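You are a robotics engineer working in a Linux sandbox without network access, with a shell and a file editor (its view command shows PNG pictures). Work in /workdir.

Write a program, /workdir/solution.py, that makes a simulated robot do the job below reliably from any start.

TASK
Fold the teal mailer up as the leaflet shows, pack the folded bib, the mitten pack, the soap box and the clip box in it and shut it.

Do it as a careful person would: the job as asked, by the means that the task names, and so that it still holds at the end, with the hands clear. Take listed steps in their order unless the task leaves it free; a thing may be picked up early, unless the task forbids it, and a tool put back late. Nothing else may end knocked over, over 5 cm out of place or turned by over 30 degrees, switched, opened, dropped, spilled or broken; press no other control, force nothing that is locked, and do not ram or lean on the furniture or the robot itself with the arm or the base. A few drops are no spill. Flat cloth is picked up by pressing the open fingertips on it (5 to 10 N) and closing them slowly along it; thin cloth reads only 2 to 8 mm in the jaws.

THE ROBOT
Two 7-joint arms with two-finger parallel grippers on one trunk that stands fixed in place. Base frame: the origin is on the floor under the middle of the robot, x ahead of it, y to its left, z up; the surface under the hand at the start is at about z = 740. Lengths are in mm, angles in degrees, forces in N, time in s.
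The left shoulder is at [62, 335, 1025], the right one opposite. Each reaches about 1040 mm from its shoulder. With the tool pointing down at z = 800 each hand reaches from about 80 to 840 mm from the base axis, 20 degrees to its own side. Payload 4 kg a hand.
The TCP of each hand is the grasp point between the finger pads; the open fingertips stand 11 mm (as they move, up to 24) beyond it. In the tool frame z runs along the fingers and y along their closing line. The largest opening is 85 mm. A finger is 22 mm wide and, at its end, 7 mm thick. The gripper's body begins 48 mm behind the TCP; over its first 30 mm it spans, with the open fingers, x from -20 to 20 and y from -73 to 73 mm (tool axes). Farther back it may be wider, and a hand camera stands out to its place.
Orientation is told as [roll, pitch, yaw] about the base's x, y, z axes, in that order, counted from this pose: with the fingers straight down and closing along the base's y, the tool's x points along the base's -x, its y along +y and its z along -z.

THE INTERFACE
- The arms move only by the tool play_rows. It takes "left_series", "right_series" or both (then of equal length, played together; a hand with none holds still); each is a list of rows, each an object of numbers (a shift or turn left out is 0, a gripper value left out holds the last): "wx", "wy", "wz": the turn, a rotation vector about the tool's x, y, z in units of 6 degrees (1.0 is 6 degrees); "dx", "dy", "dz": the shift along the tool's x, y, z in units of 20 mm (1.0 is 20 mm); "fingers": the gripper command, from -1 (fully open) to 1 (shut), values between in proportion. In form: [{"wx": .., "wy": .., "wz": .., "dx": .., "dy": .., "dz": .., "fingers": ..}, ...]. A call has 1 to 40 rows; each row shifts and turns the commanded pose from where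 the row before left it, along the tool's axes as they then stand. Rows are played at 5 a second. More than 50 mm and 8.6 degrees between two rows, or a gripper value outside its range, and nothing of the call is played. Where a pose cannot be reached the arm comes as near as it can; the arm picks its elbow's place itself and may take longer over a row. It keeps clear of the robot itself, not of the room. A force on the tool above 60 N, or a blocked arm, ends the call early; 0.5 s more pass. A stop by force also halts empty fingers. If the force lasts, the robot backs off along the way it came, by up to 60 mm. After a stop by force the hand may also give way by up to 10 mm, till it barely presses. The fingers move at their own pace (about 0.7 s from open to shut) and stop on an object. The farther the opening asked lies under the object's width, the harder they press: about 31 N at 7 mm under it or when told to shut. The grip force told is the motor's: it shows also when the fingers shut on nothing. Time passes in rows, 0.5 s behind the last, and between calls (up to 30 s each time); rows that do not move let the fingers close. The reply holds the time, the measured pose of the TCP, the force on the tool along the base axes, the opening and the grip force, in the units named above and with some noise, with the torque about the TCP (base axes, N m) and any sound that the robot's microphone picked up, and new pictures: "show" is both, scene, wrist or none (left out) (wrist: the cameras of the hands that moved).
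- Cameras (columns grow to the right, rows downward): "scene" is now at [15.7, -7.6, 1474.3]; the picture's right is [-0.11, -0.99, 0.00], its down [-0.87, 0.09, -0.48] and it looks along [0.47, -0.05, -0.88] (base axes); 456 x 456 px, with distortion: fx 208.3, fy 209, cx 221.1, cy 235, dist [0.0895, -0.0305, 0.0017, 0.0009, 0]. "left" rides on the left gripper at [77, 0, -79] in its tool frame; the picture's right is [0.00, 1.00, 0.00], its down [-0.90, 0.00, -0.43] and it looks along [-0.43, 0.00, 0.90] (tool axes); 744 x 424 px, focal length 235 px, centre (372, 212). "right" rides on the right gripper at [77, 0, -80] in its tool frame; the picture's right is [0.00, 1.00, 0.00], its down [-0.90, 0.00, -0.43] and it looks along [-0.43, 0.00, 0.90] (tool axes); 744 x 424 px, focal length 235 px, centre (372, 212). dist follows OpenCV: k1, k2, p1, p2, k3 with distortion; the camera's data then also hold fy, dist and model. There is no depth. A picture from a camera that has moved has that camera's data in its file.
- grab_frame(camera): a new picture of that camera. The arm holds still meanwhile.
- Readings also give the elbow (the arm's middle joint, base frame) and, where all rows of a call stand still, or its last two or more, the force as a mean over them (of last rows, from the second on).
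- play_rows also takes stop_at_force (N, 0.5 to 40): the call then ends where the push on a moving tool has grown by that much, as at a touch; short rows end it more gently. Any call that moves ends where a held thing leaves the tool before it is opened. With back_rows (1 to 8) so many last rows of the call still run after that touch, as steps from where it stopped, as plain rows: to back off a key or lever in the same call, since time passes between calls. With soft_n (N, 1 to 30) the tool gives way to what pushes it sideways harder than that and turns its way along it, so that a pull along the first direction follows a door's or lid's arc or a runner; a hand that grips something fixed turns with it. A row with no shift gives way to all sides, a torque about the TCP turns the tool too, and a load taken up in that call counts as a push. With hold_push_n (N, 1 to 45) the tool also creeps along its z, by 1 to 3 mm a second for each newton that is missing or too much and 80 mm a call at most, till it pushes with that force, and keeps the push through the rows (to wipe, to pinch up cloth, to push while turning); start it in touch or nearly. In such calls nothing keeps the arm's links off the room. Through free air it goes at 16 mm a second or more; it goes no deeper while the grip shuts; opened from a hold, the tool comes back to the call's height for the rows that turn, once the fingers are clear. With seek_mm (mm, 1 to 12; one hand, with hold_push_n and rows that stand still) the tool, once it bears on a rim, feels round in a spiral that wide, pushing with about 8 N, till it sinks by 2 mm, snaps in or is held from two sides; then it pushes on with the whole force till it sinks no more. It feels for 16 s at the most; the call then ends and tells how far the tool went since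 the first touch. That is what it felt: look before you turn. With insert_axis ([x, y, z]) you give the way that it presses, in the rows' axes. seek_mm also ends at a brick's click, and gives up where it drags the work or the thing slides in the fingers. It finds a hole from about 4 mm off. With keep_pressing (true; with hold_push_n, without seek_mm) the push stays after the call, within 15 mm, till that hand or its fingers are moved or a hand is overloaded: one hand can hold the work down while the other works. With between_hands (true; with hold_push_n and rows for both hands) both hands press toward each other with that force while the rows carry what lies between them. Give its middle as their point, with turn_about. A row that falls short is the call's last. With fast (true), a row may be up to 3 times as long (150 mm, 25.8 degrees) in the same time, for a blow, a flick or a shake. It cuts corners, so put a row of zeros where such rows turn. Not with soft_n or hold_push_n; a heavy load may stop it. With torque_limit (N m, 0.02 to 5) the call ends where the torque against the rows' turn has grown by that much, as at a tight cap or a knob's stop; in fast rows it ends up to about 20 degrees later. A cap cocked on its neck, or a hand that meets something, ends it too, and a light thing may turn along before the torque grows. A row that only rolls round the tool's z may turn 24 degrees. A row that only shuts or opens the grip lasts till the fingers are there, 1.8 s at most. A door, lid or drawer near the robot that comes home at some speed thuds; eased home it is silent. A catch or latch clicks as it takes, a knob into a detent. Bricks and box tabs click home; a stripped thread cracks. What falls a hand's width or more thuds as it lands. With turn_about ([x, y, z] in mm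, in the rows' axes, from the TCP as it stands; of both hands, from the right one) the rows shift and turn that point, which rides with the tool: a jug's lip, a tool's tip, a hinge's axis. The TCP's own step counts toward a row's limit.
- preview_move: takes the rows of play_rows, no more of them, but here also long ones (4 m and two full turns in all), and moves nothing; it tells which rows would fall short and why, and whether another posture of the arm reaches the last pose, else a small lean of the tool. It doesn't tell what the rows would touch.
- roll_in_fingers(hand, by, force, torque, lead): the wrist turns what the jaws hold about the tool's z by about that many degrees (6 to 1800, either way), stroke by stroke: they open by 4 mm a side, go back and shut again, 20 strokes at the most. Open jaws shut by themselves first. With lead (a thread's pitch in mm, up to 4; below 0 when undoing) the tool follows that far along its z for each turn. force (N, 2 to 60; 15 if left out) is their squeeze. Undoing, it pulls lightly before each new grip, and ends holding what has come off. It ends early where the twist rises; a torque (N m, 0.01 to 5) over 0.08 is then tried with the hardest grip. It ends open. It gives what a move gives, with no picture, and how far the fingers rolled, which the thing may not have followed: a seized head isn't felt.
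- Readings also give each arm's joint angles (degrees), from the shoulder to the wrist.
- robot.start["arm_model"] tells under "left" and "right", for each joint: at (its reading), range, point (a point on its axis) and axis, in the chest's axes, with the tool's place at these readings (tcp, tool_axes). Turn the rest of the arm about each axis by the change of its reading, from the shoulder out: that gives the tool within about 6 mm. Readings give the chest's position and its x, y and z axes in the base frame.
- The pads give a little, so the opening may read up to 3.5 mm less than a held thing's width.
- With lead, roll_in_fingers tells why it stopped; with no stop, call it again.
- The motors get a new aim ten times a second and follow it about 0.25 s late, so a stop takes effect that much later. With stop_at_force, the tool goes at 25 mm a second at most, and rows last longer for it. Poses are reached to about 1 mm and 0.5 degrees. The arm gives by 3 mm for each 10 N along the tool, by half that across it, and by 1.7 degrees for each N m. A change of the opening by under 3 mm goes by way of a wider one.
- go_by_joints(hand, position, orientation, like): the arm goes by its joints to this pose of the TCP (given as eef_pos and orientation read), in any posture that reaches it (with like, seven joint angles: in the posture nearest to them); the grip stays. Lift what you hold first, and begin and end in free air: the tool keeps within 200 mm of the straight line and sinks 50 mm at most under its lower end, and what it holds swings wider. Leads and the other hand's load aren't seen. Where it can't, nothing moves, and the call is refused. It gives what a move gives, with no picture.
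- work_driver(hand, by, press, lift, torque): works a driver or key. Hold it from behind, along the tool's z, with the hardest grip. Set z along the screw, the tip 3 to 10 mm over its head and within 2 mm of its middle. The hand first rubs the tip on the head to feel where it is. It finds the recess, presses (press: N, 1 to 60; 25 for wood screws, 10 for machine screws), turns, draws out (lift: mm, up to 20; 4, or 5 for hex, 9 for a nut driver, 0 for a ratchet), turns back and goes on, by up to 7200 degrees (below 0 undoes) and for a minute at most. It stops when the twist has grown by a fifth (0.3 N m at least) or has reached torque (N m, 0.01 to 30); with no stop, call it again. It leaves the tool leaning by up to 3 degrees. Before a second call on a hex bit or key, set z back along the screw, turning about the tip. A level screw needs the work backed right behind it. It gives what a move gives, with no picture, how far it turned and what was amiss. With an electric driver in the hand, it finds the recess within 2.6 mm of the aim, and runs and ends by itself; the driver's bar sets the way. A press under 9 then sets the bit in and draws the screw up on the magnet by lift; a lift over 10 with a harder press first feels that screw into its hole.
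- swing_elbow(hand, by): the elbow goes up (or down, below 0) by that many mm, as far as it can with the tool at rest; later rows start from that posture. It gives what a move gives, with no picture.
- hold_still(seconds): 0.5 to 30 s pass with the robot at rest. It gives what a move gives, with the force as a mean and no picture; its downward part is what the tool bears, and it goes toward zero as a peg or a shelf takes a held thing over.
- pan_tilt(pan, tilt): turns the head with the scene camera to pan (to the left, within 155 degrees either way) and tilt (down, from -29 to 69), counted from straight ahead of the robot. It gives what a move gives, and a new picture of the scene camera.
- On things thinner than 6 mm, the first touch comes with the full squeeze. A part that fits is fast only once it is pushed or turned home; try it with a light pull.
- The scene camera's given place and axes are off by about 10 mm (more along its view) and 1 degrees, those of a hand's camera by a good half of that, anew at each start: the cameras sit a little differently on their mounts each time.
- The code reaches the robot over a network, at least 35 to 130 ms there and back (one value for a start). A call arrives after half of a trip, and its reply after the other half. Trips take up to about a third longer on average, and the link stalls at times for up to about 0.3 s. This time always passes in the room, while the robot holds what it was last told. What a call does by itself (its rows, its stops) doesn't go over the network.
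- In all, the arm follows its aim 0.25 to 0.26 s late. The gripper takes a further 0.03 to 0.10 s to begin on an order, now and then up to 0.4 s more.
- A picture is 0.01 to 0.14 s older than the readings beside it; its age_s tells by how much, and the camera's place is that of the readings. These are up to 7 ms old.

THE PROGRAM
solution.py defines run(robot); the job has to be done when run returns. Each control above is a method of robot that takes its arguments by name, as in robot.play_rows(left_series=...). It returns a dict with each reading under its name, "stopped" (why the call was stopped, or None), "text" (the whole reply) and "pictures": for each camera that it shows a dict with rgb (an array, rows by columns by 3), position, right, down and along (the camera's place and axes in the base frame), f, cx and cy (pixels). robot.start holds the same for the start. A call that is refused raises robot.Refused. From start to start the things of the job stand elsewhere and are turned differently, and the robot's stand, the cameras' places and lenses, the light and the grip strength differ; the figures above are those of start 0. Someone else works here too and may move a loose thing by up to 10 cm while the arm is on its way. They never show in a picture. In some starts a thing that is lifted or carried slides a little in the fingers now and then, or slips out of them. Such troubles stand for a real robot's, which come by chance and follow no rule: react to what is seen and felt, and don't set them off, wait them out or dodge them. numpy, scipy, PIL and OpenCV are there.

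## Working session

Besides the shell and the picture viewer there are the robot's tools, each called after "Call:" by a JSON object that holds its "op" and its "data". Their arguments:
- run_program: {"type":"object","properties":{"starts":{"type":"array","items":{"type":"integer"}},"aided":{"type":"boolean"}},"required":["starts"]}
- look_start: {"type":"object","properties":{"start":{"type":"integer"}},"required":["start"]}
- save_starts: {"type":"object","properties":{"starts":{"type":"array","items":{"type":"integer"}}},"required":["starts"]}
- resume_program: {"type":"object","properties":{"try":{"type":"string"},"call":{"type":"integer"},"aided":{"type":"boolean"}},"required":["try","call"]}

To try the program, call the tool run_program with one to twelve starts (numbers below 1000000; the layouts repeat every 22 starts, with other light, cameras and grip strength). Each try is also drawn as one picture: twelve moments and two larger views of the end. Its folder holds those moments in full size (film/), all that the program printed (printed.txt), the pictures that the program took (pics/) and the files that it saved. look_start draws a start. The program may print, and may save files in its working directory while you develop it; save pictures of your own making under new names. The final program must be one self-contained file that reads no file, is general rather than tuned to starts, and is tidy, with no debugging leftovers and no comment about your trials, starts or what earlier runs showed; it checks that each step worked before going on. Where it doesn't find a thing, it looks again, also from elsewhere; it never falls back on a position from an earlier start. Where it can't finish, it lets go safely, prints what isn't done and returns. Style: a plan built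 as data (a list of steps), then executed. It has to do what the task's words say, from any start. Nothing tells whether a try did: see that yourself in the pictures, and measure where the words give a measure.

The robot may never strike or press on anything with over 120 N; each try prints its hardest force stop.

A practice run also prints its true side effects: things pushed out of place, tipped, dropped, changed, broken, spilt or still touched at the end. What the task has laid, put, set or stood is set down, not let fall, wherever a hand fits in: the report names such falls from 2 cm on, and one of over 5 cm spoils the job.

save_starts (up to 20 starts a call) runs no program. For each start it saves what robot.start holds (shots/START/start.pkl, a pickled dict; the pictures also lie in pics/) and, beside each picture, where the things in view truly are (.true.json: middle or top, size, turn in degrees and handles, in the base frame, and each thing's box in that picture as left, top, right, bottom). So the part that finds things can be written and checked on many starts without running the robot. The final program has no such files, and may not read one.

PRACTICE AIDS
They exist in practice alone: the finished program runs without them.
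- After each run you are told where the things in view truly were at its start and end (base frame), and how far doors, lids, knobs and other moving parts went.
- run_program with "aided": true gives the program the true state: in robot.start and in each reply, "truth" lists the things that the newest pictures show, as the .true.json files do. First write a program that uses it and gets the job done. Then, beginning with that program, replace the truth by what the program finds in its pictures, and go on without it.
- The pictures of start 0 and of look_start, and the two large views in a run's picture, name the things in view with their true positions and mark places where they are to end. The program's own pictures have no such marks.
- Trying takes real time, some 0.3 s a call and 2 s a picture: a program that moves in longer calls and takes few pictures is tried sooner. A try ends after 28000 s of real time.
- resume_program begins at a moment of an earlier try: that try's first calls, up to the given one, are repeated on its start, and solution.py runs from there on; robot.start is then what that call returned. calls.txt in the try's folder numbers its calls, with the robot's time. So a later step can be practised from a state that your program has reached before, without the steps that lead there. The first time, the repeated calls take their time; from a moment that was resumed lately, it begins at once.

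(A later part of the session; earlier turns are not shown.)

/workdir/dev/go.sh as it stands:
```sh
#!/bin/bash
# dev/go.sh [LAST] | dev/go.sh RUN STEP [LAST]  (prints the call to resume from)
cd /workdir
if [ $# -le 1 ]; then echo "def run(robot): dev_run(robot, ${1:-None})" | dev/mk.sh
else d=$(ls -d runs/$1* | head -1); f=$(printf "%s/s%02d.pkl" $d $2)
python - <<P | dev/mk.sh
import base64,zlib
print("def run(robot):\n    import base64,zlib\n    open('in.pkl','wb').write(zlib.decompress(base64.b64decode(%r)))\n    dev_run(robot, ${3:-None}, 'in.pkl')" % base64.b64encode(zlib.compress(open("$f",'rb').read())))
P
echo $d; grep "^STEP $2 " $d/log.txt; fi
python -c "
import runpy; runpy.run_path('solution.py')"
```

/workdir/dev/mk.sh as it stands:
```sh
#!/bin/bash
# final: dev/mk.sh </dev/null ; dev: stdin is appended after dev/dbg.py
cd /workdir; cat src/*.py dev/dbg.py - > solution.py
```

```bash
cd /workdir; dev/go.sh; cat src/a_model.py src/b_hands.py
```

```text
"""Folds a roll-end mailer, packs four things into it and shuts it.

Lengths are in mm and angles in degrees. The table frame has u to the robot's right, v ahead of it and z up
from the table top. A place is (u, v, angle) in that frame. The mailer's own frame lies in the middle of its
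base, with v toward the lid. Moves on the mailer are written for the right hand and mirrored for the left.
"""
import re
from collections import namedtuple
from itertools import product

import cv2
import numpy as np
from scipy.ndimage import gaussian_filter, map_coordinates, minimum_filter
from scipy.optimize import least_squares, minimize
from scipy.spatial.transform import Rotation


class Trouble(Exception):
    """A step has not come out as it should."""


# ---------------------------------------------------------------- geometry

def rotation(axis, angle):
    x, y, z = np.asarray(axis, float) / np.linalg.norm(axis)
    cross = np.array([[0, -z, y], [z, 0, -x], [-y, x, 0]])
    return np.eye(3) + sin(angle) * cross + (1 - cos(angle)) * cross @ cross


def sin(angle):
    return np.sin(np.radians(angle))


def cos(angle):
    return np.cos(np.radians(angle))


def wrap(angle, period=360):
    return (angle + period / 2) % period - period / 2


def ramp(x, xs, ys):
    return float(np.interp(x, xs, ys))


def sweep(first, last, step):
    return np.linspace(first, last, int(np.ceil(abs(last - first) / step)) + 1)


def laid(place, points):
    """Points of a thing's own frame, in the table frame."""
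    return np.asarray(points, float) @ rotation((0, 0, 1), place[2]).T + [place[0], place[1], 0]


def seen_from(place, points):
    """Points of the table frame, in a thing's own frame."""
    return (np.asarray(points, float) - [place[0], place[1], 0]) @ rotation((0, 0, 1), place[2])


def grid(us, vs, z):
    return np.stack(np.broadcast_arrays(us[None, :], vs[:, None], float(z)), -1)


# ---------------------------------------------------------------- the mailer and the goods

CARD = 2.7
Panel = namedtuple('Panel', 'parent hinge axis outline')


def blank_panels():
    """The panels of the flat blank, parents first; outlines run counter-clockwise."""
    def whole(half):
        return half + [(-u, v) for u, v in half[::-1]]

    panels = {
        'base': (None, (0, 0), (1, 0), whole([(103.5, -60.5), (103.5, 60.5)])),
        'front': ('base', (0, -60.5), (-1, 0), whole([(100.7, -123), (100.7, -60.5)])),
        'back': ('base', (0, 60.5), (1, 0), whole([(100.7, 60.5), (100.7, 124)])),
        'lid': ('back', (0, 124), (1, 0), whole([(92.4, 124), (92.4, 241.3)])),
        'tuck': ('lid', (0, 241.3), (1, 0), whole([(87.3, 241.3), (87.3, 276), (85.6, 284.4), (80.9, 291.6),
                                                   (73.7, 296.3), (65.3, 298)])),
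    }
    for side, sign in (('right', 1), ('left', -1)):
        for name, parent, outline in (
                ('front ear', 'front', [(100.7, -121), (131.5, -119), (156.1, -105.5), (156.1, -67.5),
                                        (152.5, -63.5), (100.7, -63.5)]),
                ('back ear', 'back', [(100.7, 63.5), (152.5, 63.5), (156.1, 67.5), (156.1, 106.3),
                                      (131.5, 119.7), (100.7, 122)]),
                ('outer', 'base', [(103.5, -61.7), (166.7, -61.7), (166.7, 61.7), (103.5, 61.7)]),
                ('top', side + ' outer', [(166.7, -57.3), (173.7, -57.3), (173.7, 57.3), (166.7, 57.3)]),
                ('inner', side + ' top', [(173.7, -57), (233.8, -54.3), (233.8, 54.3), (173.7, 57)]),
                ('wing', 'lid', [(92.4, 127), (100, 127.5), (110, 132), (120, 139), (130, 149.5), (138, 161),
                                 (145.8, 177), (145.8, 215.5), (92.4, 234)])):
            panels[f'{side} {name}'] = (parent, (sign * outline[0][0], 0), (0, -sign),
                                        [(sign * u, v) for u, v in outline[::sign]])
    return {name: Panel(parent, np.r_[hinge, CARD / 2], np.r_[axis, 0], np.array(outline, float))
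            for name, (parent, hinge, axis, outline) in panels.items()}


PANELS = blank_panels()


def folded(angles):
    """Turn and shift that take each panel from the flat blank to where these crease angles put it."""
    poses = {}
    for name, panel in PANELS.items():
        turn, shift = poses.get(panel.parent, (np.eye(3), np.zeros(3)))
        bend = rotation(panel.axis, angles.get(name, 0))
        poses[name] = (turn @ bend, shift + turn @ (panel.hinge - bend @ panel.hinge))
    return poses


def on_card(name, angles, point):
    """Where a point of the flat blank lies once it is folded."""
    turn, shift = folded(angles)[name]
    return turn @ np.asarray(point, float) + shift


# Colours are log(red / green) and log(blue / green) under white light.
Good = namedtuple('Good', 'length width height colour banded')
GOODS = {
    'folded bib': Good(76, 44, 17, (0.14, -0.57), True),
    'mitten pack': Good(70, 42, 17, (0.3, 0.09), True),
    'soap box': Good(64, 40, 18, (0.0, 0.0), False),
    'clip box': Good(66, 36, 17, (-0.21, 0.21), False),
}
BAND_COLOUR = (0.22, -0.35)


# ---------------------------------------------------------------- the arms

HANDS = ('left', 'right')
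TOOL_AT_REST = np.diag([-1.0, 1.0, -1.0])
TABLE_AXES = rotation((0, 0, 1), -90)
MIRROR = np.diag([-1.0, 1.0, 1.0])
WRIST = 309
SHORTEST_REACH, LONGEST_REACH = 258, 712
LARGEST_BEND = 114

# A waypoint: the middle between the fingertips, the tool's axes, the opening, and mm to a row. None keeps a value.
To = namedtuple('To', 'tip turn width pace', defaults=(None, None, None, 30))
WAIT = To()


def other(hand):
    return HANDS[hand == 'left']


def finger_reach(width):
    """How far the fingertips stand beyond the TCP at this opening."""
    return np.sqrt(57.5 ** 2 - (37 - (85.4 - width) / 2) ** 2) - 33


def lean(toward, tilt, camera):
    """Tool axes: fingers down with the camera toward one bearing, then the hand leant toward another."""
    x = np.array([cos(camera), sin(camera), 0])
    upright = np.column_stack([x, np.cross([0, 0, -1], x), [0, 0, -1]])
    return rotation((-sin(toward), cos(toward), 0), tilt) @ upright


def upright(camera):
    return lean(0, 0, camera)


class Arm:
    """Kinematics of one arm, used to pick its postures."""
    EASY = np.array([10, 45, -30, 80, 20, 70, 0.0])

    def __init__(self, model, chest):
        self.at, self.range = np.array(model['at']), np.array(model['range'])
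        self.points, self.axes = np.array(model['point']) + chest, np.array(model['axis'])
        self.shoulder, self.tcp = self.points[1], np.array(model['tcp']) + chest
        self.turn = Rotation.from_matrix(np.array(model['tool_axes']).T).as_matrix()

    def _miss(self, joints, position, turn):
        """The tool's error at these joint angles, and its Jacobian."""
        bend, shift, points, axes = np.eye(3), np.zeros(3), [], []
        for point, axis, angle in zip(self.points, self.axes, joints - self.at):
            points.append(bend @ point + shift)
            axes.append(bend @ axis)
            step = rotation(axis, angle)
            bend, shift = bend @ step, shift + bend @ (point - step @ point)
        tcp = bend @ self.tcp + shift
        error = np.r_[(position - tcp) / 300, Rotation.from_matrix(turn @ (bend @ self.turn).T).as_rotvec()]
        return error, np.vstack([np.cross(axes, tcp - np.array(points)).T / 300, np.array(axes).T])

    def posture(self, position, turn):
        """Joint angles for a pose, and how awkward they are (over 100: the pose is out of reach)."""
        found = []
        for roll in (0, -120, 120):
            joints = np.r_[self.EASY[:6], roll]
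            for _ in range(60):
                error, jacobian = self._miss(joints, position, turn)
                if abs(error).max() < 1e-4:
                    break
                step = jacobian.T @ np.linalg.solve(jacobian @ jacobian.T + 1e-3 * np.eye(6), error)
                step *= min(1, 0.3 / max(abs(step).max(), 1e-9))
                joints = np.clip(joints + np.degrees(step), *self.range.T)
            cost = 1e4 * np.linalg.norm(error) + max(0, abs(joints[6]) - 160) + 0.05 * abs(joints[2] + 30)
            found.append((joints, cost))
        return min(found, key=lambda pair: pair[1])


class Body:
    """The robot, told and read in the table frame."""

    def __init__(self, robot):
        self.robot, self.reading = robot, robot.start
        self.origin = np.array([0, 0, 740.0])
        chest = np.array(self.reading['chest position'])
        self.arms = {hand: Arm(self.reading['arm_model'][hand], chest) for hand in HANDS}
        self.aim = {hand: self.measured(hand) for hand in HANDS}
        self.opening = {hand: 85.0 for hand in HANDS}

    def call(self, control, **arguments):
        try:
            self.reading = {**self.reading, 'stopped': None, **getattr(self.robot, control)(**arguments)}
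        except self.robot.Refused as refusal:
            raise Trouble(f'{control} was refused: {refusal}') from None
        return self.reading

    def measured(self, hand):
        """The TCP's position and the tool's axes in the base frame."""
        turn = Rotation.from_euler('xyz', self.reading[hand + '_orientation'], degrees=True).as_matrix()
        return np.array(self.reading[hand + '_eef_pos'], float), turn @ TOOL_AT_REST

    def width(self, hand):
        return max(0.0, self.reading[hand + '_width'])

    def force(self, hand):
        return np.array(self.reading[hand + '_wrist_force']) @ TABLE_AXES

    def pose(self, hand):
        """The fingertips' middle and the tool's axes."""
        position, turn = self.measured(hand)
        tip = position + turn[:, 2] * finger_reach(self.width(hand))
        return (tip - self.origin) @ TABLE_AXES, TABLE_AXES.T @ turn

    def _tcp(self, tip, turn, width):
        turn = TABLE_AXES @ turn
        return self.origin + TABLE_AXES @ tip - turn[:, 2] * finger_reach(width), turn

    def _stations(self, hand, way):
        """One TCP pose and opening for each row along the waypoints."""
        position, turn = self.aim[hand]
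        width = self.opening[hand]
        tip = (position + turn[:, 2] * finger_reach(width) - self.origin) @ TABLE_AXES
        turn, stations = TABLE_AXES.T @ turn, []
        for to in way:
            shift = np.zeros(3) if to.tip is None else np.asarray(to.tip, float) - tip
            swing = np.zeros(3) if to.turn is None else Rotation.from_matrix(turn.T @ to.turn).as_rotvec()
            spread = 0 if to.width is None else to.width - width
            count = int(np.ceil(max(1, np.linalg.norm(shift) / to.pace - 1e-6,
                                    np.degrees(np.linalg.norm(swing)) / 8, abs(spread) / 25)))
            for _ in range(count):
                tip, width = tip + shift / count, width + spread / count
                turn = turn @ Rotation.from_rotvec(swing / count).as_matrix()
                stations.append((*self._tcp(tip, turn, width), width))
        return stations

    def _rows(self, hand, stations):
        (position, turn), width, rows = self.aim[hand], self.opening[hand], []
        for next_position, next_turn, next_width in stations:
            shift = (next_position - position) @ turn / 20
            swing = Rotation.from_matrix(turn.T @ next_turn).as_rotvec(degrees=True) / 6
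            rows.append(dict(zip(('dx', 'dy', 'dz', 'wx', 'wy', 'wz'), map(float, np.r_[shift, swing]))))
            if abs(next_width - width) > 1e-6:
                rows[-1]['fingers'] = float(np.clip(1 - 2 * next_width / 85, -1, 1))
            position, turn, width = next_position, next_turn, next_width
        return rows

    def go(self, hand, way, **options):
        """Moves a hand along waypoints. Tells whether a stop_at_force ended the move."""
        stations = self._stations(hand, way)
        while stations:
            batch = stations[:40]
            reply = self.call('play_rows', **{hand + '_series': self._rows(hand, batch)}, **options)
            stop = re.search(r'stopped in row (\d+)', reply['text']) if reply['stopped'] else None
            done = min(int(stop.group(1)), len(batch)) if stop else len(batch)
            self.aim[hand], self.opening[hand] = batch[done - 1][:2], batch[done - 1][2]
            if stop:
                position, turn = self.measured(hand)
                done = np.argmin([np.linalg.norm(p - position) + 150 * np.linalg.norm(t - turn)
                                  for p, t, _ in batch[:done]])
            stations = stations[done:]
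            if reply['stopped'] or 'hold_push_n' in options:
                self.aim[hand] = self.measured(hand)
            if reply['stopped'] and 'as much as was asked' in reply['text']:
                return True
            if reply['stopped'] and 'left the tool' not in reply['text']:
                raise Trouble(f'the {hand} hand was stopped: {reply["stopped"]}')
            if 'out of reach' in reply['text']:
                miss = np.linalg.norm(self.measured(hand)[0] - self.aim[hand][0])
                self.aim[hand] = self.measured(hand)
                if miss > 8:
                    raise Trouble(f'the {hand} hand cannot reach where it should go')
        if np.linalg.norm(self.measured(hand)[0] - self.aim[hand][0]) > 2 + np.linalg.norm(self.force(hand)) / 1.2:
            self.aim[hand] = self.measured(hand)
        return False

    def posture(self, hand, tip, turn, width):
        return self.arms[hand].posture(*self._tcp(np.asarray(tip, float), turn, width))

    def stretch(self, hand, to):
        """The way from the shoulder to the wrist, with the hand at a waypoint."""
        position, turn = self._tcp(np.asarray(to.tip, float), to.turn, to.width or 0)
        return (position - WRIST * turn[:, 2] - self.arms[hand].shoulder) @ TABLE_AXES

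    def drawn_in(self, hand, tip, turn):
        """The nearest point at the same height that the fingertips reach with ease."""
        *level, height = self.stretch(hand, To(tip, turn, self.opening[hand]))
        for reach in LONGEST_REACH - np.arange(0, 161, 40):
            share = np.sqrt(max(0, reach ** 2 - height ** 2)) / np.linalg.norm(level)
            point = tip - max(0, 1 - share) * np.r_[level, 0]
            if abs(self.posture(hand, point, turn, self.opening[hand])[0][5]) < LARGEST_BEND:
                break
        return point

    def reaches(self, hand, tips, turn, width):
        """Whether the hand can go through these points with its axes kept, and some play to spare."""
        rolls = []
        for tip in tips[::-1]:
            if np.linalg.norm(self.stretch(hand, To(tip, turn, width))) > LONGEST_REACH:
                return False
            joints, cost = self.posture(hand, tip, turn, width)
            rolls.append(joints[6])
            if cost > 10 or np.ptp(rolls) > 120:
                return False
        return True

    def glide(self, hand, tip, turn):
        """Waypoints of a straight move that rolls the wrist the way round that its range allows."""
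        (start, axes), arm = self.pose(hand), self.arms[hand]
        roll = self.posture(hand, tip, turn, self.opening[hand])[0][6] - self.reading[hand + '_joint angles'][6]
        roll *= arm.axes[6] @ arm.turn[:, 2]
        swing = Rotation.from_matrix(axes.T @ turn @ rotation((0, 0, 1), -roll)).as_rotvec()
        return [To(start + share * (tip - start),
                   axes @ Rotation.from_rotvec(share * swing).as_matrix() @ rotation((0, 0, 1), share * roll), pace=20)
                for share in (0.25, 0.5, 0.75, 1)]

    def jump(self, hand, tip, turn):
        """Goes through free air by the joints, into the posture that suits the pose."""
        joints, _ = self.posture(hand, tip, turn, self.opening[hand])
        position, turn = self._tcp(np.asarray(tip, float), turn, self.opening[hand])
        orientation = Rotation.from_matrix(turn @ TOOL_AT_REST).as_euler('xyz', degrees=True)
        self.call('go_by_joints', hand=hand, position=position.tolist(), orientation=orientation.tolist(),
                  like=joints.tolist())
        self.aim[hand] = self.measured(hand)
        if self.reading['stopped']:
            raise Trouble(f'the {hand} hand was stopped: {self.reading["stopped"]}')

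    def dwell(self, seconds):
        for _ in range(int(np.ceil(seconds / 30))):
            self.call('hold_still', seconds=seconds / np.ceil(seconds / 30))


class Tool:
    """One hand at work in the frame of a thing, mirrored or not."""

    def __init__(self, body, hand, place=(0, 0, 0), mirrored=False):
        self.body, self.hand, self.place = body, hand, np.array(place, float)
        self.flip = MIRROR if mirrored else np.eye(3)
        self.axes = rotation((0, 0, 1), place[2]) @ self.flip
        self.unflip = np.diag([1.0, -1.0 if mirrored else 1.0, 1.0])

    def put(self, to):
        """A waypoint in the table frame."""
        return to._replace(tip=None if to.tip is None else laid(self.place, self.flip @ np.asarray(to.tip, float)),
                           turn=None if to.turn is None else self.axes @ to.turn @ self.unflip)

    @property
    def tip(self):
        return self.flip @ seen_from(self.place, self.body.pose(self.hand)[0])

    @property
    def width(self):
        return self.body.width(self.hand)

    @property
    def force(self):
        return self.body.force(self.hand) @ self.axes

    def go(self, *way, **options):
        return self.body.go(self.hand, [self.put(to) for to in way], **options)

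    def stretch(self, to):
        return np.linalg.norm(self.body.stretch(self.hand, self.put(to)))

    def drift(self, tip):
        """Goes straight through free air to a point, or as near to it as is in reach."""
        tip = self.body.drawn_in(self.hand, self.put(To(tip)).tip, self.body.pose(self.hand)[1])
        self.body.go(self.hand, [To(tip)])

    def rise(self, height):
        if self.tip[2] < height - 2:
            self.drift([*self.tip[:2], height])

    def above(self, to, height):
        """The point over a waypoint, or the nearest in reach, and the waypoint's axes; in the table frame."""
        tip, turn, _, _ = self.put(to._replace(tip=[*to.tip[:2], max(height, to.tip[2])]))
        return self.body.drawn_in(self.hand, tip, turn), turn

    def fly(self, to, height):
        """Rises to a safe height and crosses to above a waypoint, taking on its axes and opening."""
        self.rise(height)
        if to.width is not None and abs(to.width - self.body.opening[self.hand]) > 1:
            self.go(To(width=to.width))
        self.body.jump(self.hand, *self.above(to, height))

    def touch(self, tip, force):
        """Creeps toward a point till the push has grown by this force; tells whether it has."""
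        return self.go(To(tip, pace=2), stop_at_force=force)

    def press(self, force, *way, keep=False):
        """Presses straight down with this force, while it moves along the waypoints."""
        down = self.body.pose(self.hand)[1].T @ [0, 0, -1.0]
        self.go(*(way or [WAIT] * 6), hold_push_n=force, insert_axis=down.tolist(), keep_pressing=keep)

    def grip(self, width=0):
        """Shuts the fingers on a thing of about this width; gives the width that they find."""
        self.go(To(width=width))
        self.body.call('play_rows', **{self.hand + '_series': [{'fingers': 1.0}, {'dx': 0.0}, {'dx': 0.0}]})
        return self.width
```

Call:
{"op": "run_program", "data": {"starts": [25,69,66,67,68,70], "aided": true}}

```text
start 25: the program ran to its end; ended at 748 s after 171 calls; force stops 0; side effects: gift mailer front is still touched; picture: runs/071_start25/film.png
truly, at the start (base frame, mm): teal mailer middle [507.0, -370.0, 741.0], turned -140.0 degrees; folded bib middle [701.0, -105.0, 748.0], turned -30.0 degrees; teal mailer inside top [510.0, -373.0, 743.0], turned -140.0 degrees; mitten pack middle [888.0, -422.0, 748.0], turned 55.0 degrees; clip box middle [278.0, -568.0, 748.0], turned 51.0 degrees; teal mailer right lid wing middle [535.0, -585.0, 741.0], turned to 0.0 degrees (shut 90.0, open 0.0); teal mailer right back ear middle [467.0, -521.0, 741.0], turned to 0.0 degrees (shut 90.0, open 0.0); teal mailer right outer wall middle [403.0, -456.0, 741.0], turned to -0.0 degrees (shut 90.0, open 0.0); teal mailer lid middle [624.0, -511.0, 741.0], turned to -0.0 degrees (shut 90.0, open 0.0); teal mailer right wall top middle [376.0, -478.0, 741.0], turned to 0.0 degrees (shut 90.0, open 0.0); teal mailer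 back wall middle [566.0, -441.0, 741.0], turned to -0.0 degrees (shut 90.0, open 0.0); teal mailer right inner wall middle [350.0, -500.0, 741.0], turned to 0.0 degrees (shut 90.0, open 0.0); teal mailer tuck flap middle [679.0, -577.0, 741.0], turned to -0.0 degrees (shut 90.0, open 0.0); teal mailer left front ear middle [547.0, -219.0, 741.0], turned to -0.0 degrees (shut 90.0, open 0.0); teal mailer right front ear middle [352.0, -381.0, 741.0], turned to -0.0 degrees (shut 90.0, open 0.0); mailer leaflet middle [716.0, -790.0, 873.0], turned -136.0 degrees
truly, at the end (base frame, mm): teal mailer middle [508.0, -281.0, 742.0], turned -90.0 degrees; folded bib middle [572.0, -689.0, 748.0], turned -90.0 degrees; teal mailer inside top [512.0, -281.0, 744.0], turned -90.0 degrees; mitten pack middle [888.0, -422.0, 748.0], turned 55.0 degrees; clip box middle [278.0, -568.0, 748.0], turned 51.0 degrees; teal mailer left front ear middle [474.0, -182.0, 774.0], turned to 90.1 degrees (shut 90.0, open 0.0); teal mailer front wall middle [447.0, -282.0, 774.0], turned to 88.7 degrees (shut 90.0, open 0.0); teal mailer right lid wing middle [605.0, -397.0, 859.0], turned to 0.1 degrees (shut 90.0, open 0.0); teal mailer left outer wall middle [508.0, -146.0, 742.0], turned to 0.1 degrees (shut 90.0, open 0.0); teal mailer left back ear middle [551.0, -180.0, 778.0], turned to 87.3 degrees (shut 90.0, open 0.0); teal mailer left wall top middle [507.0, -112.0, 742.0], turned to -0.1 degrees (shut 90.0, open 0.0); teal mailer right back ear middle [583.0, -407.0, 768.0], turned to -13.3 degrees (shut 90.0, open 0.0); teal mailer back wall middle [578.0, -281.0, 772.0], turned to 73.5 degrees (shut 90.0, open 0.0); teal mailer left inner wall middle [507.0, -77.0, 743.0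], turned to 0.1 degrees (shut 90.0, open 0.0); teal mailer left lid wing middle [604.0, -166.0, 859.0], turned to 0.2 degrees (shut 90.0, open 0.0); teal mailer right inner wall middle [508.0, -486.0, 743.0], turned to -0.0 degrees (shut 90.0, open 0.0)
truly, parts that move: teal mailer right lid wing turns from 90 (shut) to 0 (open) degrees: 0 at the start, 0 to 0.2 on the way, 0.1 at the end; teal mailer right back ear turns from 90 (shut) to 0 (open) degrees: 0 at the start, -27.9 to 0.1 on the way, -13.3 at the end; teal mailer right outer wall turns from 90 (shut) to 0 (open) degrees: -0 at the start, -0 to 1.3 on the way, 0.1 at the end; teal mailer lid turns from 90 (shut) to 0 (open) degrees: -0 at the start, -0.3 to 1.2 on the way, 0.2 at the end; teal mailer right wall top turns from 90 (shut) to 0 (open) degrees: 0 at the start, -0.1 to 0 on the way, -0.1 at the end; teal mailer back wall turns from 90 (shut) to 0 (open) degrees: -0 at the start, -0 to 148 on the way, 73.5 at the end; teal mailer right inner wall turns from 90 (shut) to 0 (open) degrees: 0 at the start, 0 to 0 on the way, -0 at the end; teal mailer tuck flap turns from 90 (shut) to 0 (open) degrees: -0 at the start, -0 to 1.1 on the way, 1.1 at the end
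9 fold the right back ear in TROUBLE the right hand cannot reach where it should go

start 69: the program ran to its end; ended at 750 s after 168 calls; force stops 0; side effects: gift mailer front is still touched; picture: runs/071_start69/film.png
truly, at the start (base frame, mm): teal mailer middle [507.0, -370.0, 741.0], turned -140.0 degrees; folded bib middle [701.0, -105.0, 748.0], turned -30.0 degrees; teal mailer inside top [510.0, -373.0, 743.0], turned -140.0 degrees; mitten pack middle [888.0, -422.0, 748.0], turned 55.0 degrees; soap box middle [205.0, -693.0, 749.0], turned 28.0 degrees; clip box middle [278.0, -568.0, 748.0], turned 51.0 degrees; teal mailer right inner wall middle [350.0, -500.0, 741.0], turned to 0.0 degrees (shut 90.0, open 0.0); teal mailer right wall top middle [376.0, -478.0, 741.0], turned to 0.0 degrees (shut 90.0, open 0.0); teal mailer right outer wall middle [403.0, -456.0, 741.0], turned to -0.0 degrees (shut 90.0, open 0.0); teal mailer right front ear middle [352.0, -381.0, 741.0], turned to -0.0 degrees (shut 90.0, open 0.0); teal mailer right back ear middle [467.0, -521.0, 741.0], turned to 0.0 degrees (shut 90.0, open 0.0); teal mailer right lid wing middle [535.0, -585.0, 741.0], turned to 0.0 degrees (shut 90.0, open 0.0); teal mailer front wall middle [449.0, -299.0, 741.0], turned to 0.0 degrees (shut 90.0, open 0.0); teal mailer back wall middle [566.0, -441.0, 741.0], turned to -0.0 degrees (shut 90.0, open 0.0); teal mailer left front ear middle [547.0, -219.0, 741.0], turned to -0.0 degrees (shut 90.0, open 0.0); teal mailer lid middle [624.0, -511.0, 741.0], turned to -0.0 degrees (shut 90.0, open 0.0)
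truly, at the end (base frame, mm): teal mailer middle [509.0, -282.0, 742.0], turned -91.0 degrees; folded bib middle [568.0, -689.0, 748.0], turned -90.0 degrees; teal mailer inside top [513.0, -282.0, 743.0], turned -91.0 degrees; mitten pack middle [888.0, -422.0, 748.0], turned 55.0 degrees; soap box middle [205.0, -693.0, 749.0], turned 28.0 degrees; clip box middle [278.0, -568.0, 748.0], turned 51.0 degrees; teal mailer left front ear middle [476.0, -182.0, 773.0], turned to 89.8 degrees (shut 90.0, open 0.0); teal mailer front wall middle [448.0, -282.0, 774.0], turned to 88.6 degrees (shut 90.0, open 0.0); teal mailer right lid wing middle [597.0, -398.0, 861.0], turned to 0.1 degrees (shut 90.0, open 0.0); teal mailer left outer wall middle [510.0, -147.0, 742.0], turned to 0.0 degrees (shut 90.0, open 0.0); teal mailer left back ear middle [551.0, -181.0, 777.0], turned to 86.5 degrees (shut 90.0, open 0.0); teal mailer left wall top middle [510.0, -112.0, 742.0], turned to 0.0 degrees (shut 90.0, open 0.0); teal mailer right back ear middle [584.0, -408.0, 769.0], turned to -19.0 degrees (shut 90.0, open 0.0); teal mailer back wall middle [577.0, -283.0, 772.0], turned to 76.8 degrees (shut 90.0, open 0.0); teal mailer left inner wall middle [511.0, -78.0, 742.0], turned to 0.1 degrees (shut 90.0, open 0.0); teal mailer left lid wing middle [599.0, -168.0, 861.0], turned to 0.1 degrees (shut 90.0, open 0.0)
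truly, parts that move: teal mailer right inner wall turns from 90 (shut) to 0 (open) degrees: 0 at the start, 0 to 0 on the way, -0 at the end; teal mailer right wall top turns from 90 (shut) to 0 (open) degrees: 0 at the start, 0 to 0 on the way, -0 at the end; teal mailer right outer wall turns from 90 (shut) to 0 (open) degrees: -0 at the start, -0 to 1.4 on the way, 0.1 at the end; teal mailer right front ear turns from 90 (shut) to 0 (open) degrees: -0 at the start, -0 to -0 on the way, -0 at the end; teal mailer right back ear turns from 90 (shut) to 0 (open) degrees: 0 at the start, -37.2 to 0 on the way, -19 at the end; teal mailer right lid wing turns from 90 (shut) to 0 (open) degrees: 0 at the start, 0 to 0.2 on the way, 0.1 at the end; teal mailer front wall turns from 90 (shut) to 0 (open) degrees: 0 at the start, 0 to 89.3 on the way, 88.6 at the end; teal mailer back wall turns from 90 (shut) to 0 (open) degrees: -0 at the start, -0 to 150.1 on the way, 76.8 at the end
9 fold the right back ear in TROUBLE the right hand cannot reach where it should go

start 66: the program ran to its end; ended at 1624 s after 494 calls; force stops 0; side effects: none; picture: runs/071_start66/film.png
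truly, at the start (base frame, mm): teal mailer middle [590.0, -63.0, 741.0], turned -107.0 degrees; folded bib middle [553.0, 210.0, 748.0], turned -49.0 degrees; teal mailer inside top [594.0, -64.0, 743.0], turned -107.0 degrees; mitten pack middle [537.0, 321.0, 748.0], turned 35.0 degrees; soap box middle [542.0, -471.0, 749.0], turned 72.0 degrees; clip box middle [746.0, -412.0, 748.0], turned 40.0 degrees; teal mailer left front ear middle [541.0, 85.0, 741.0], turned to -0.0 degrees (shut 90.0, open 0.0); teal mailer left inner wall middle [650.0, 132.0, 741.0], turned to 0.0 degrees (shut 90.0, open 0.0); teal mailer left wall top middle [640.0, 99.0, 741.0], turned to 0.0 degrees (shut 90.0, open 0.0); teal mailer right inner wall middle [530.0, -258.0, 741.0], turned to 0.0 degrees (shut 90.0, open 0.0); teal mailer left outer wall middle [630.0, 66.0, 741.0], turned to -0.0 degrees (shut 90.0, open 0.0); teal mailer right wall top middle [540.0, -225.0, 741.0], turned to 0.0 degrees (shut 90.0, open 0.0); teal mailer right outer wall middle [550.0, -192.0, 741.0], turned to -0.0 degrees (shut 90.0, open 0.0); teal mailer right front ear middle [466.0, -157.0, 741.0], turned to -0.0 degrees (shut 90.0, open 0.0); teal mailer front wall middle [503.0, -36.0, 741.0], turned to 0.0 degrees (shut 90.0, open 0.0); teal mailer right back ear middle [640.0, -211.0, 741.0], turned to 0.0 degrees (shut 90.0, open 0.0)
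truly, at the end (base frame, mm): teal mailer middle [519.0, -6.0, 741.0], turned -92.0 degrees; folded bib middle [530.0, 54.0, 751.0], turned 175.0 degrees; teal mailer inside top [523.0, -6.0, 743.0], turned -92.0 degrees; mitten pack middle [529.0, -69.0, 751.0], turned 4.0 degrees; soap box middle [549.0, -7.0, 752.0], turned -93.0 degrees; clip box middle [500.0, -6.0, 751.0], turned 88.0 degrees; teal mailer left wall top middle [522.0, 94.0, 804.0], turned to 91.7 degrees (shut 90.0, open 0.0); teal mailer right wall top middle [515.0, -106.0, 804.0], turned to 92.3 degrees (shut 90.0, open 0.0); teal mailer left outer wall middle [522.0, 97.0, 773.0], turned to 89.6 degrees (shut 90.0, open 0.0); teal mailer right outer wall middle [515.0, -110.0, 773.0], turned to 89.6 degrees (shut 90.0, open 0.0); teal mailer left lid wing middle [522.0, 83.0, 779.0], turned to 95.9 degrees (shut 90.0, open 0.0); teal mailer right lid wing middle [516.0, -98.0, 779.0], turned to 90.4 degrees (shut 90.0, open 0.0); teal mailer right front ear middle [481.0, -105.0, 773.0], turned to 89.5 degrees (shut 90.0, open 0.0); teal mailer right inner wall middle [515.0, -103.0, 773.0], turned to 87.1 degrees (shut 90.0, open 0.0); teal mailer lid middle [519.0, -6.0, 802.0], turned to 91.0 degrees (shut 90.0, open 0.0); teal mailer front wall middle [457.0, -4.0, 773.0], turned to 87.8 degrees (shut 90.0, open 0.0)
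truly, parts that move: teal mailer left front ear turns from 90 (shut) to 0 (open) degrees: -0 at the start, -0 to 154 on the way, 89.7 at the end; teal mailer left inner wall turns from 90 (shut) to 0 (open) degrees: 0 at the start, 0 to 109.6 on the way, 87.7 at the end; teal mailer left wall top turns from 90 (shut) to 0 (open) degrees: 0 at the start, -0.5 to 99.4 on the way, 91.7 at the end; teal mailer right inner wall turns from 90 (shut) to 0 (open) degrees: 0 at the start, 0 to 99.8 on the way, 87.1 at the end; teal mailer left outer wall turns from 90 (shut) to 0 (open) degrees: -0 at the start, -0.1 to 90.4 on the way, 89.6 at the end; teal mailer right wall top turns from 90 (shut) to 0 (open) degrees: 0 at the start, -0.1 to 99.3 on the way, 92.3 at the end; teal mailer right outer wall turns from 90 (shut) to 0 (open) degrees: -0 at the start, -0 to 90.3 on the way, 89.6 at the end; teal mailer right front ear turns from 90 (shut) to 0 (open) degrees: -0 at the start, -0 to 152.1 on the way, 89.5 at the end
done 1782s

start 67: the program ran to its end; ended at 1578 s after 464 calls; force stops 0; side effects: none; picture: runs/071_start67/film.png
truly, at the start (base frame, mm): teal mailer middle [592.0, -10.0, 741.0], turned -126.0 degrees; folded bib middle [777.0, 321.0, 748.0], turned -109.0 degrees; teal mailer inside top [596.0, -13.0, 743.0], turned -126.0 degrees; mitten pack middle [556.0, 374.0, 748.0], turned -51.0 degrees; soap box middle [564.0, -260.0, 749.0], turned -29.0 degrees; clip box middle [558.0, -345.0, 748.0], turned -23.0 degrees; teal mailer right inner wall middle [474.0, -176.0, 741.0], turned to 0.0 degrees (shut 90.0, open 0.0); teal mailer right wall top middle [494.0, -148.0, 741.0], turned to 0.0 degrees (shut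 90.0, open 0.0); teal mailer right outer wall middle [514.0, -120.0, 741.0], turned to -0.0 degrees (shut 90.0, open 0.0); teal mailer right back ear middle [592.0, -166.0, 741.0], turned to 0.0 degrees (shut 90.0, open 0.0); teal mailer left front ear middle [592.0, 146.0, 741.0], turned to -0.0 degrees (shut 90.0, open 0.0); teal mailer right front ear middle [445.0, -61.0, 741.0], turned to -0.0 degrees (shut 90.0, open 0.0); teal mailer right lid wing middle [674.0, -211.0, 741.0], turned to 0.0 degrees (shut 90.0, open 0.0); teal mailer back wall middle [667.0, -64.0, 741.0], turned to -0.0 degrees (shut 90.0, open 0.0); teal mailer left inner wall middle [711.0, 156.0, 741.0], turned to 0.0 degrees (shut 90.0, open 0.0); teal mailer left wall top middle [691.0, 128.0, 741.0], turned to 0.0 degrees (shut 90.0, open 0.0)
truly, at the end (base frame, mm): teal mailer middle [520.0, 32.0, 741.0], turned -91.0 degrees; folded bib middle [526.0, 93.0, 751.0], turned 179.0 degrees; teal mailer inside top [524.0, 32.0, 743.0], turned -91.0 degrees; mitten pack middle [526.0, -28.0, 751.0], turned -175.0 degrees; soap box middle [550.0, 33.0, 752.0], turned 89.0 degrees; clip box middle [507.0, 34.0, 751.0], turned 89.0 degrees; teal mailer left wall top middle [521.0, 133.0, 804.0], turned to 92.0 degrees (shut 90.0, open 0.0); teal mailer right wall top middle [519.0, -68.0, 805.0], turned to 89.8 degrees (shut 90.0, open 0.0); teal mailer left outer wall middle [521.0, 136.0, 773.0], turned to 89.6 degrees (shut 90.0, open 0.0); teal mailer right outer wall middle [519.0, -71.0, 773.0], turned to 89.6 degrees (shut 90.0, open 0.0); teal mailer left lid wing middle [522.0, 123.0, 779.0], turned to 93.6 degrees (shut 90.0, open 0.0); teal mailer left inner wall middle [521.0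, 129.0, 773.0], turned to 87.3 degrees (shut 90.0, open 0.0); teal mailer right lid wing middle [519.0, -58.0, 779.0], turned to 94.1 degrees (shut 90.0, open 0.0); teal mailer right inner wall middle [519.0, -64.0, 774.0], turned to 89.5 degrees (shut 90.0, open 0.0); teal mailer right front ear middle [485.0, -67.0, 772.0], turned to 89.5 degrees (shut 90.0, open 0.0); teal mailer lid middle [520.0, 32.0, 802.0], turned to 91.0 degrees (shut 90.0, open 0.0)
truly, parts that move: teal mailer right inner wall turns from 90 (shut) to 0 (open) degrees: 0 at the start, 0 to 109.6 on the way, 89.5 at the end; teal mailer right wall top turns from 90 (shut) to 0 (open) degrees: 0 at the start, -0.1 to 99.1 on the way, 89.8 at the end; teal mailer right outer wall turns from 90 (shut) to 0 (open) degrees: -0 at the start, -0 to 90.4 on the way, 89.6 at the end; teal mailer right back ear turns from 90 (shut) to 0 (open) degrees: 0 at the start, -31.3 to 151.5 on the way, 89.5 at the end; teal mailer left front ear turns from 90 (shut) to 0 (open) degrees: -0 at the start, -0 to 152.7 on the way, 89.6 at the end; teal mailer right front ear turns from 90 (shut) to 0 (open) degrees: -0 at the start, -0 to 152.9 on the way, 89.5 at the end; teal mailer right lid wing turns from 90 (shut) to 0 (open) degrees: 0 at the start, 0 to 159.3 on the way, 94.1 at the end; teal mailer back wall turns from 90 (shut) to 0 (open) degrees: -0 at the start, -0 to 148.8 on the way, 91.2 at the end
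done 1715s

start 68: the program ran to its end; ended at 1522 s after 466 calls; force stops 0; side effects: none; picture: runs/071_start68/film.png
truly, at the start (base frame, mm): teal mailer middle [525.0, 111.0, 741.0], turned -96.0 degrees; folded bib middle [780.0, 312.0, 748.0], turned 17.0 degrees; teal mailer inside top [529.0, 111.0, 743.0], turned -96.0 degrees; mitten pack middle [753.0, 444.0, 748.0], turned 39.0 degrees; soap box middle [781.0, -232.0, 749.0], turned 75.0 degrees; clip box middle [684.0, -184.0, 748.0], turned -49.0 degrees; teal mailer right inner wall middle [505.0, -92.0, 741.0], turned to 0.0 degrees (shut 90.0, open 0.0); teal mailer right wall top middle [508.0, -58.0, 741.0], turned to 0.0 degrees (shut 90.0, open 0.0); teal mailer right outer wall middle [512.0, -23.0, 741.0], turned to -0.0 degrees (shut 90.0, open 0.0); teal mailer right back ear middle [603.0, -24.0, 741.0], turned to 0.0 degrees (shut 90.0, open 0.0); teal mailer left front ear middle [447.0, 246.0, 741.0], turned to -0.0 degrees (shut 90.0, open 0.0); teal mailer left outer wall middle [538.0, 246.0, 741.0], turned to -0.0 degrees (shut 90.0, open 0.0); teal mailer left wall top middle [542.0, 280.0, 741.0], turned to 0.0 degrees (shut 90.0, open 0.0); teal mailer right front ear middle [422.0, -6.0, 741.0], turned to -0.0 degrees (shut 90.0, open 0.0); teal mailer left inner wall middle [545.0, 314.0, 741.0], turned to 0.0 degrees (shut 90.0, open 0.0); teal mailer front wall middle [434.0, 120.0, 741.0], turned to 0.0 degrees (shut 90.0, open 0.0)
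truly, at the end (base frame, mm): teal mailer middle [520.0, 57.0, 741.0], turned -92.0 degrees; folded bib middle [532.0, 117.0, 751.0], turned -8.0 degrees; teal mailer inside top [524.0, 57.0, 743.0], turned -92.0 degrees; mitten pack middle [529.0, -7.0, 751.0], turned 4.0 degrees; soap box middle [550.0, 57.0, 752.0], turned 88.0 degrees; clip box middle [499.0, 58.0, 751.0], turned 88.0 degrees; teal mailer left wall top middle [523.0, 158.0, 804.0], turned to 90.8 degrees (shut 90.0, open 0.0); teal mailer right wall top middle [517.0, -43.0, 805.0], turned to 88.9 degrees (shut 90.0, open 0.0); teal mailer left outer wall middle [523.0, 161.0, 773.0], turned to 89.6 degrees (shut 90.0, open 0.0); teal mailer right outer wall middle [517.0, -46.0, 773.0], turned to 89.6 degrees (shut 90.0, open 0.0); teal mailer left lid wing middle [523.0, 148.0, 779.0], turned to 94.2 degrees (shut 90.0, open 0.0); teal mailer left inner wall middle [523.0, 154.0, 773.0], turned to 88.5 degrees (shut 90.0, open 0.0); teal mailer right lid wing middle [518.0, -33.0, 779.0], turned to 92.5 degrees (shut 90.0, open 0.0); teal mailer right front ear middle [482.0, -42.0, 773.0], turned to 89.5 degrees (shut 90.0, open 0.0); teal mailer right inner wall middle [517.0, -39.0, 774.0], turned to 90.4 degrees (shut 90.0, open 0.0); teal mailer lid middle [520.0, 57.0, 802.0], turned to 91.0 degrees (shut 90.0, open 0.0)
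truly, parts that move: teal mailer right inner wall turns from 90 (shut) to 0 (open) degrees: 0 at the start, 0 to 109 on the way, 90.4 at the end; teal mailer right wall top turns from 90 (shut) to 0 (open) degrees: 0 at the start, 0 to 99.3 on the way, 88.9 at the end; teal mailer right outer wall turns from 90 (shut) to 0 (open) degrees: -0 at the start, -0 to 90.4 on the way, 89.6 at the end; teal mailer right back ear turns from 90 (shut) to 0 (open) degrees: 0 at the start, -47 to 151.6 on the way, 89.5 at the end; teal mailer left front ear turns from 90 (shut) to 0 (open) degrees: -0 at the start, -0 to 150 on the way, 89.5 at the end; teal mailer left outer wall turns from 90 (shut) to 0 (open) degrees: -0 at the start, -0 to 90.4 on the way, 89.6 at the end; teal mailer left wall top turns from 90 (shut) to 0 (open) degrees: 0 at the start, -0.5 to 99.2 on the way, 90.8 at the end; teal mailer right front ear turns from 90 (shut) to 0 (open) degrees: -0 at the start, -0 to 152.1 on the way, 89.5 at the end
done 1710s

start 70: the program ran to its end; ended at 1551 s after 477 calls; force stops 0; side effects: none; picture: runs/071_start70/film.png
truly, at the start (base frame, mm): teal mailer middle [521.0, 4.0, 741.0], turned -104.0 degrees; folded bib middle [800.0, 197.0, 748.0], turned 98.0 degrees; teal mailer inside top [524.0, 3.0, 743.0], turned -104.0 degrees; mitten pack middle [626.0, 332.0, 748.0], turned -22.0 degrees; soap box middle [503.0, -457.0, 749.0], turned -31.0 degrees; clip box middle [572.0, -364.0, 748.0], turned 160.0 degrees; teal mailer right inner wall middle [470.0, -194.0, 741.0], turned to 0.0 degrees (shut 90.0, open 0.0); teal mailer left inner wall middle [572.0, 201.0, 741.0], turned to 0.0 degrees (shut 90.0,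 open 0.0); teal mailer left front ear middle [464.0, 149.0, 741.0], turned to -0.0 degrees (shut 90.0, open 0.0); teal mailer left wall top middle [563.0, 168.0, 741.0], turned to 0.0 degrees (shut 90.0, open 0.0); teal mailer right wall top middle [478.0, -161.0, 741.0], turned to 0.0 degrees (shut 90.0, open 0.0); teal mailer left outer wall middle [554.0, 134.0, 741.0], turned to -0.0 degrees (shut 90.0, open 0.0); teal mailer right outer wall middle [487.0, -127.0, 741.0], turned to -0.0 degrees (shut 90.0, open 0.0); teal mailer right back ear middle [577.0, -142.0, 741.0], turned to 0.0 degrees (shut 90.0, open 0.0); teal mailer right front ear middle [401.0, -97.0, 741.0], turned to -0.0 degrees (shut 90.0, open 0.0); teal mailer left back ear middle [640.0, 104.0, 741.0], turned to 0.0 degrees (shut 90.0, open 0.0)
truly, at the end (base frame, mm): teal mailer middle [516.0, -7.0, 741.0], turned -91.0 degrees; folded bib middle [527.0, 53.0, 751.0], turned 174.0 degrees; teal mailer inside top [520.0, -7.0, 743.0], turned -91.0 degrees; mitten pack middle [518.0, -68.0, 751.0], turned -177.0 degrees; soap box middle [549.0, -7.0, 752.0], turned 89.0 degrees; clip box middle [498.0, -6.0, 751.0], turned -92.0 degrees; teal mailer left wall top middle [519.0, 93.0, 805.0], turned to 89.9 degrees (shut 90.0, open 0.0); teal mailer right wall top middle [514.0, -107.0, 805.0], turned to 89.4 degrees (shut 90.0, open 0.0); teal mailer left outer wall middle [519.0, 96.0, 773.0], turned to 89.6 degrees (shut 90.0, open 0.0); teal mailer right outer wall middle [514.0, -111.0, 773.0], turned to 89.6 degrees (shut 90.0, open 0.0); teal mailer left lid wing middle [519.0, 83.0, 779.0], turned to 94.9 degrees (shut 90.0, open 0.0); teal mailer left inner wall middle [519.0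, 89.0, 774.0], turned to 89.5 degrees (shut 90.0, open 0.0); teal mailer right lid wing middle [514.0, -98.0, 779.0], turned to 93.2 degrees (shut 90.0, open 0.0); teal mailer right inner wall middle [514.0, -103.0, 774.0], turned to 90.0 degrees (shut 90.0, open 0.0); teal mailer right front ear middle [479.0, -106.0, 773.0], turned to 89.5 degrees (shut 90.0, open 0.0); teal mailer right back ear middle [547.0, -108.0, 771.0], turned to 89.5 degrees (shut 90.0, open 0.0)
truly, parts that move: teal mailer right inner wall turns from 90 (shut) to 0 (open) degrees: 0 at the start, 0 to 109.7 on the way, 90 at the end; teal mailer left inner wall turns from 90 (shut) to 0 (open) degrees: 0 at the start, 0 to 108.9 on the way, 89.5 at the end; teal mailer left front ear turns from 90 (shut) to 0 (open) degrees: -0 at the start, -0 to 150.5 on the way, 89.5 at the end; teal mailer left wall top turns from 90 (shut) to 0 (open) degrees: 0 at the start, -0.5 to 98.9 on the way, 89.9 at the end; teal mailer right wall top turns from 90 (shut) to 0 (open) degrees: 0 at the start, -0.1 to 98.9 on the way, 89.4 at the end; teal mailer left outer wall turns from 90 (shut) to 0 (open) degrees: -0 at the start, -0.1 to 90.4 on the way, 89.6 at the end; teal mailer right outer wall turns from 90 (shut) to 0 (open) degrees: -0 at the start, -0 to 90.2 on the way, 89.6 at the end; teal mailer right back ear turns from 90 (shut) to 0 (open) degrees: 0 at the start, -28.1 to 151.7 on the way, 89.5 at the end
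done 1712s
```

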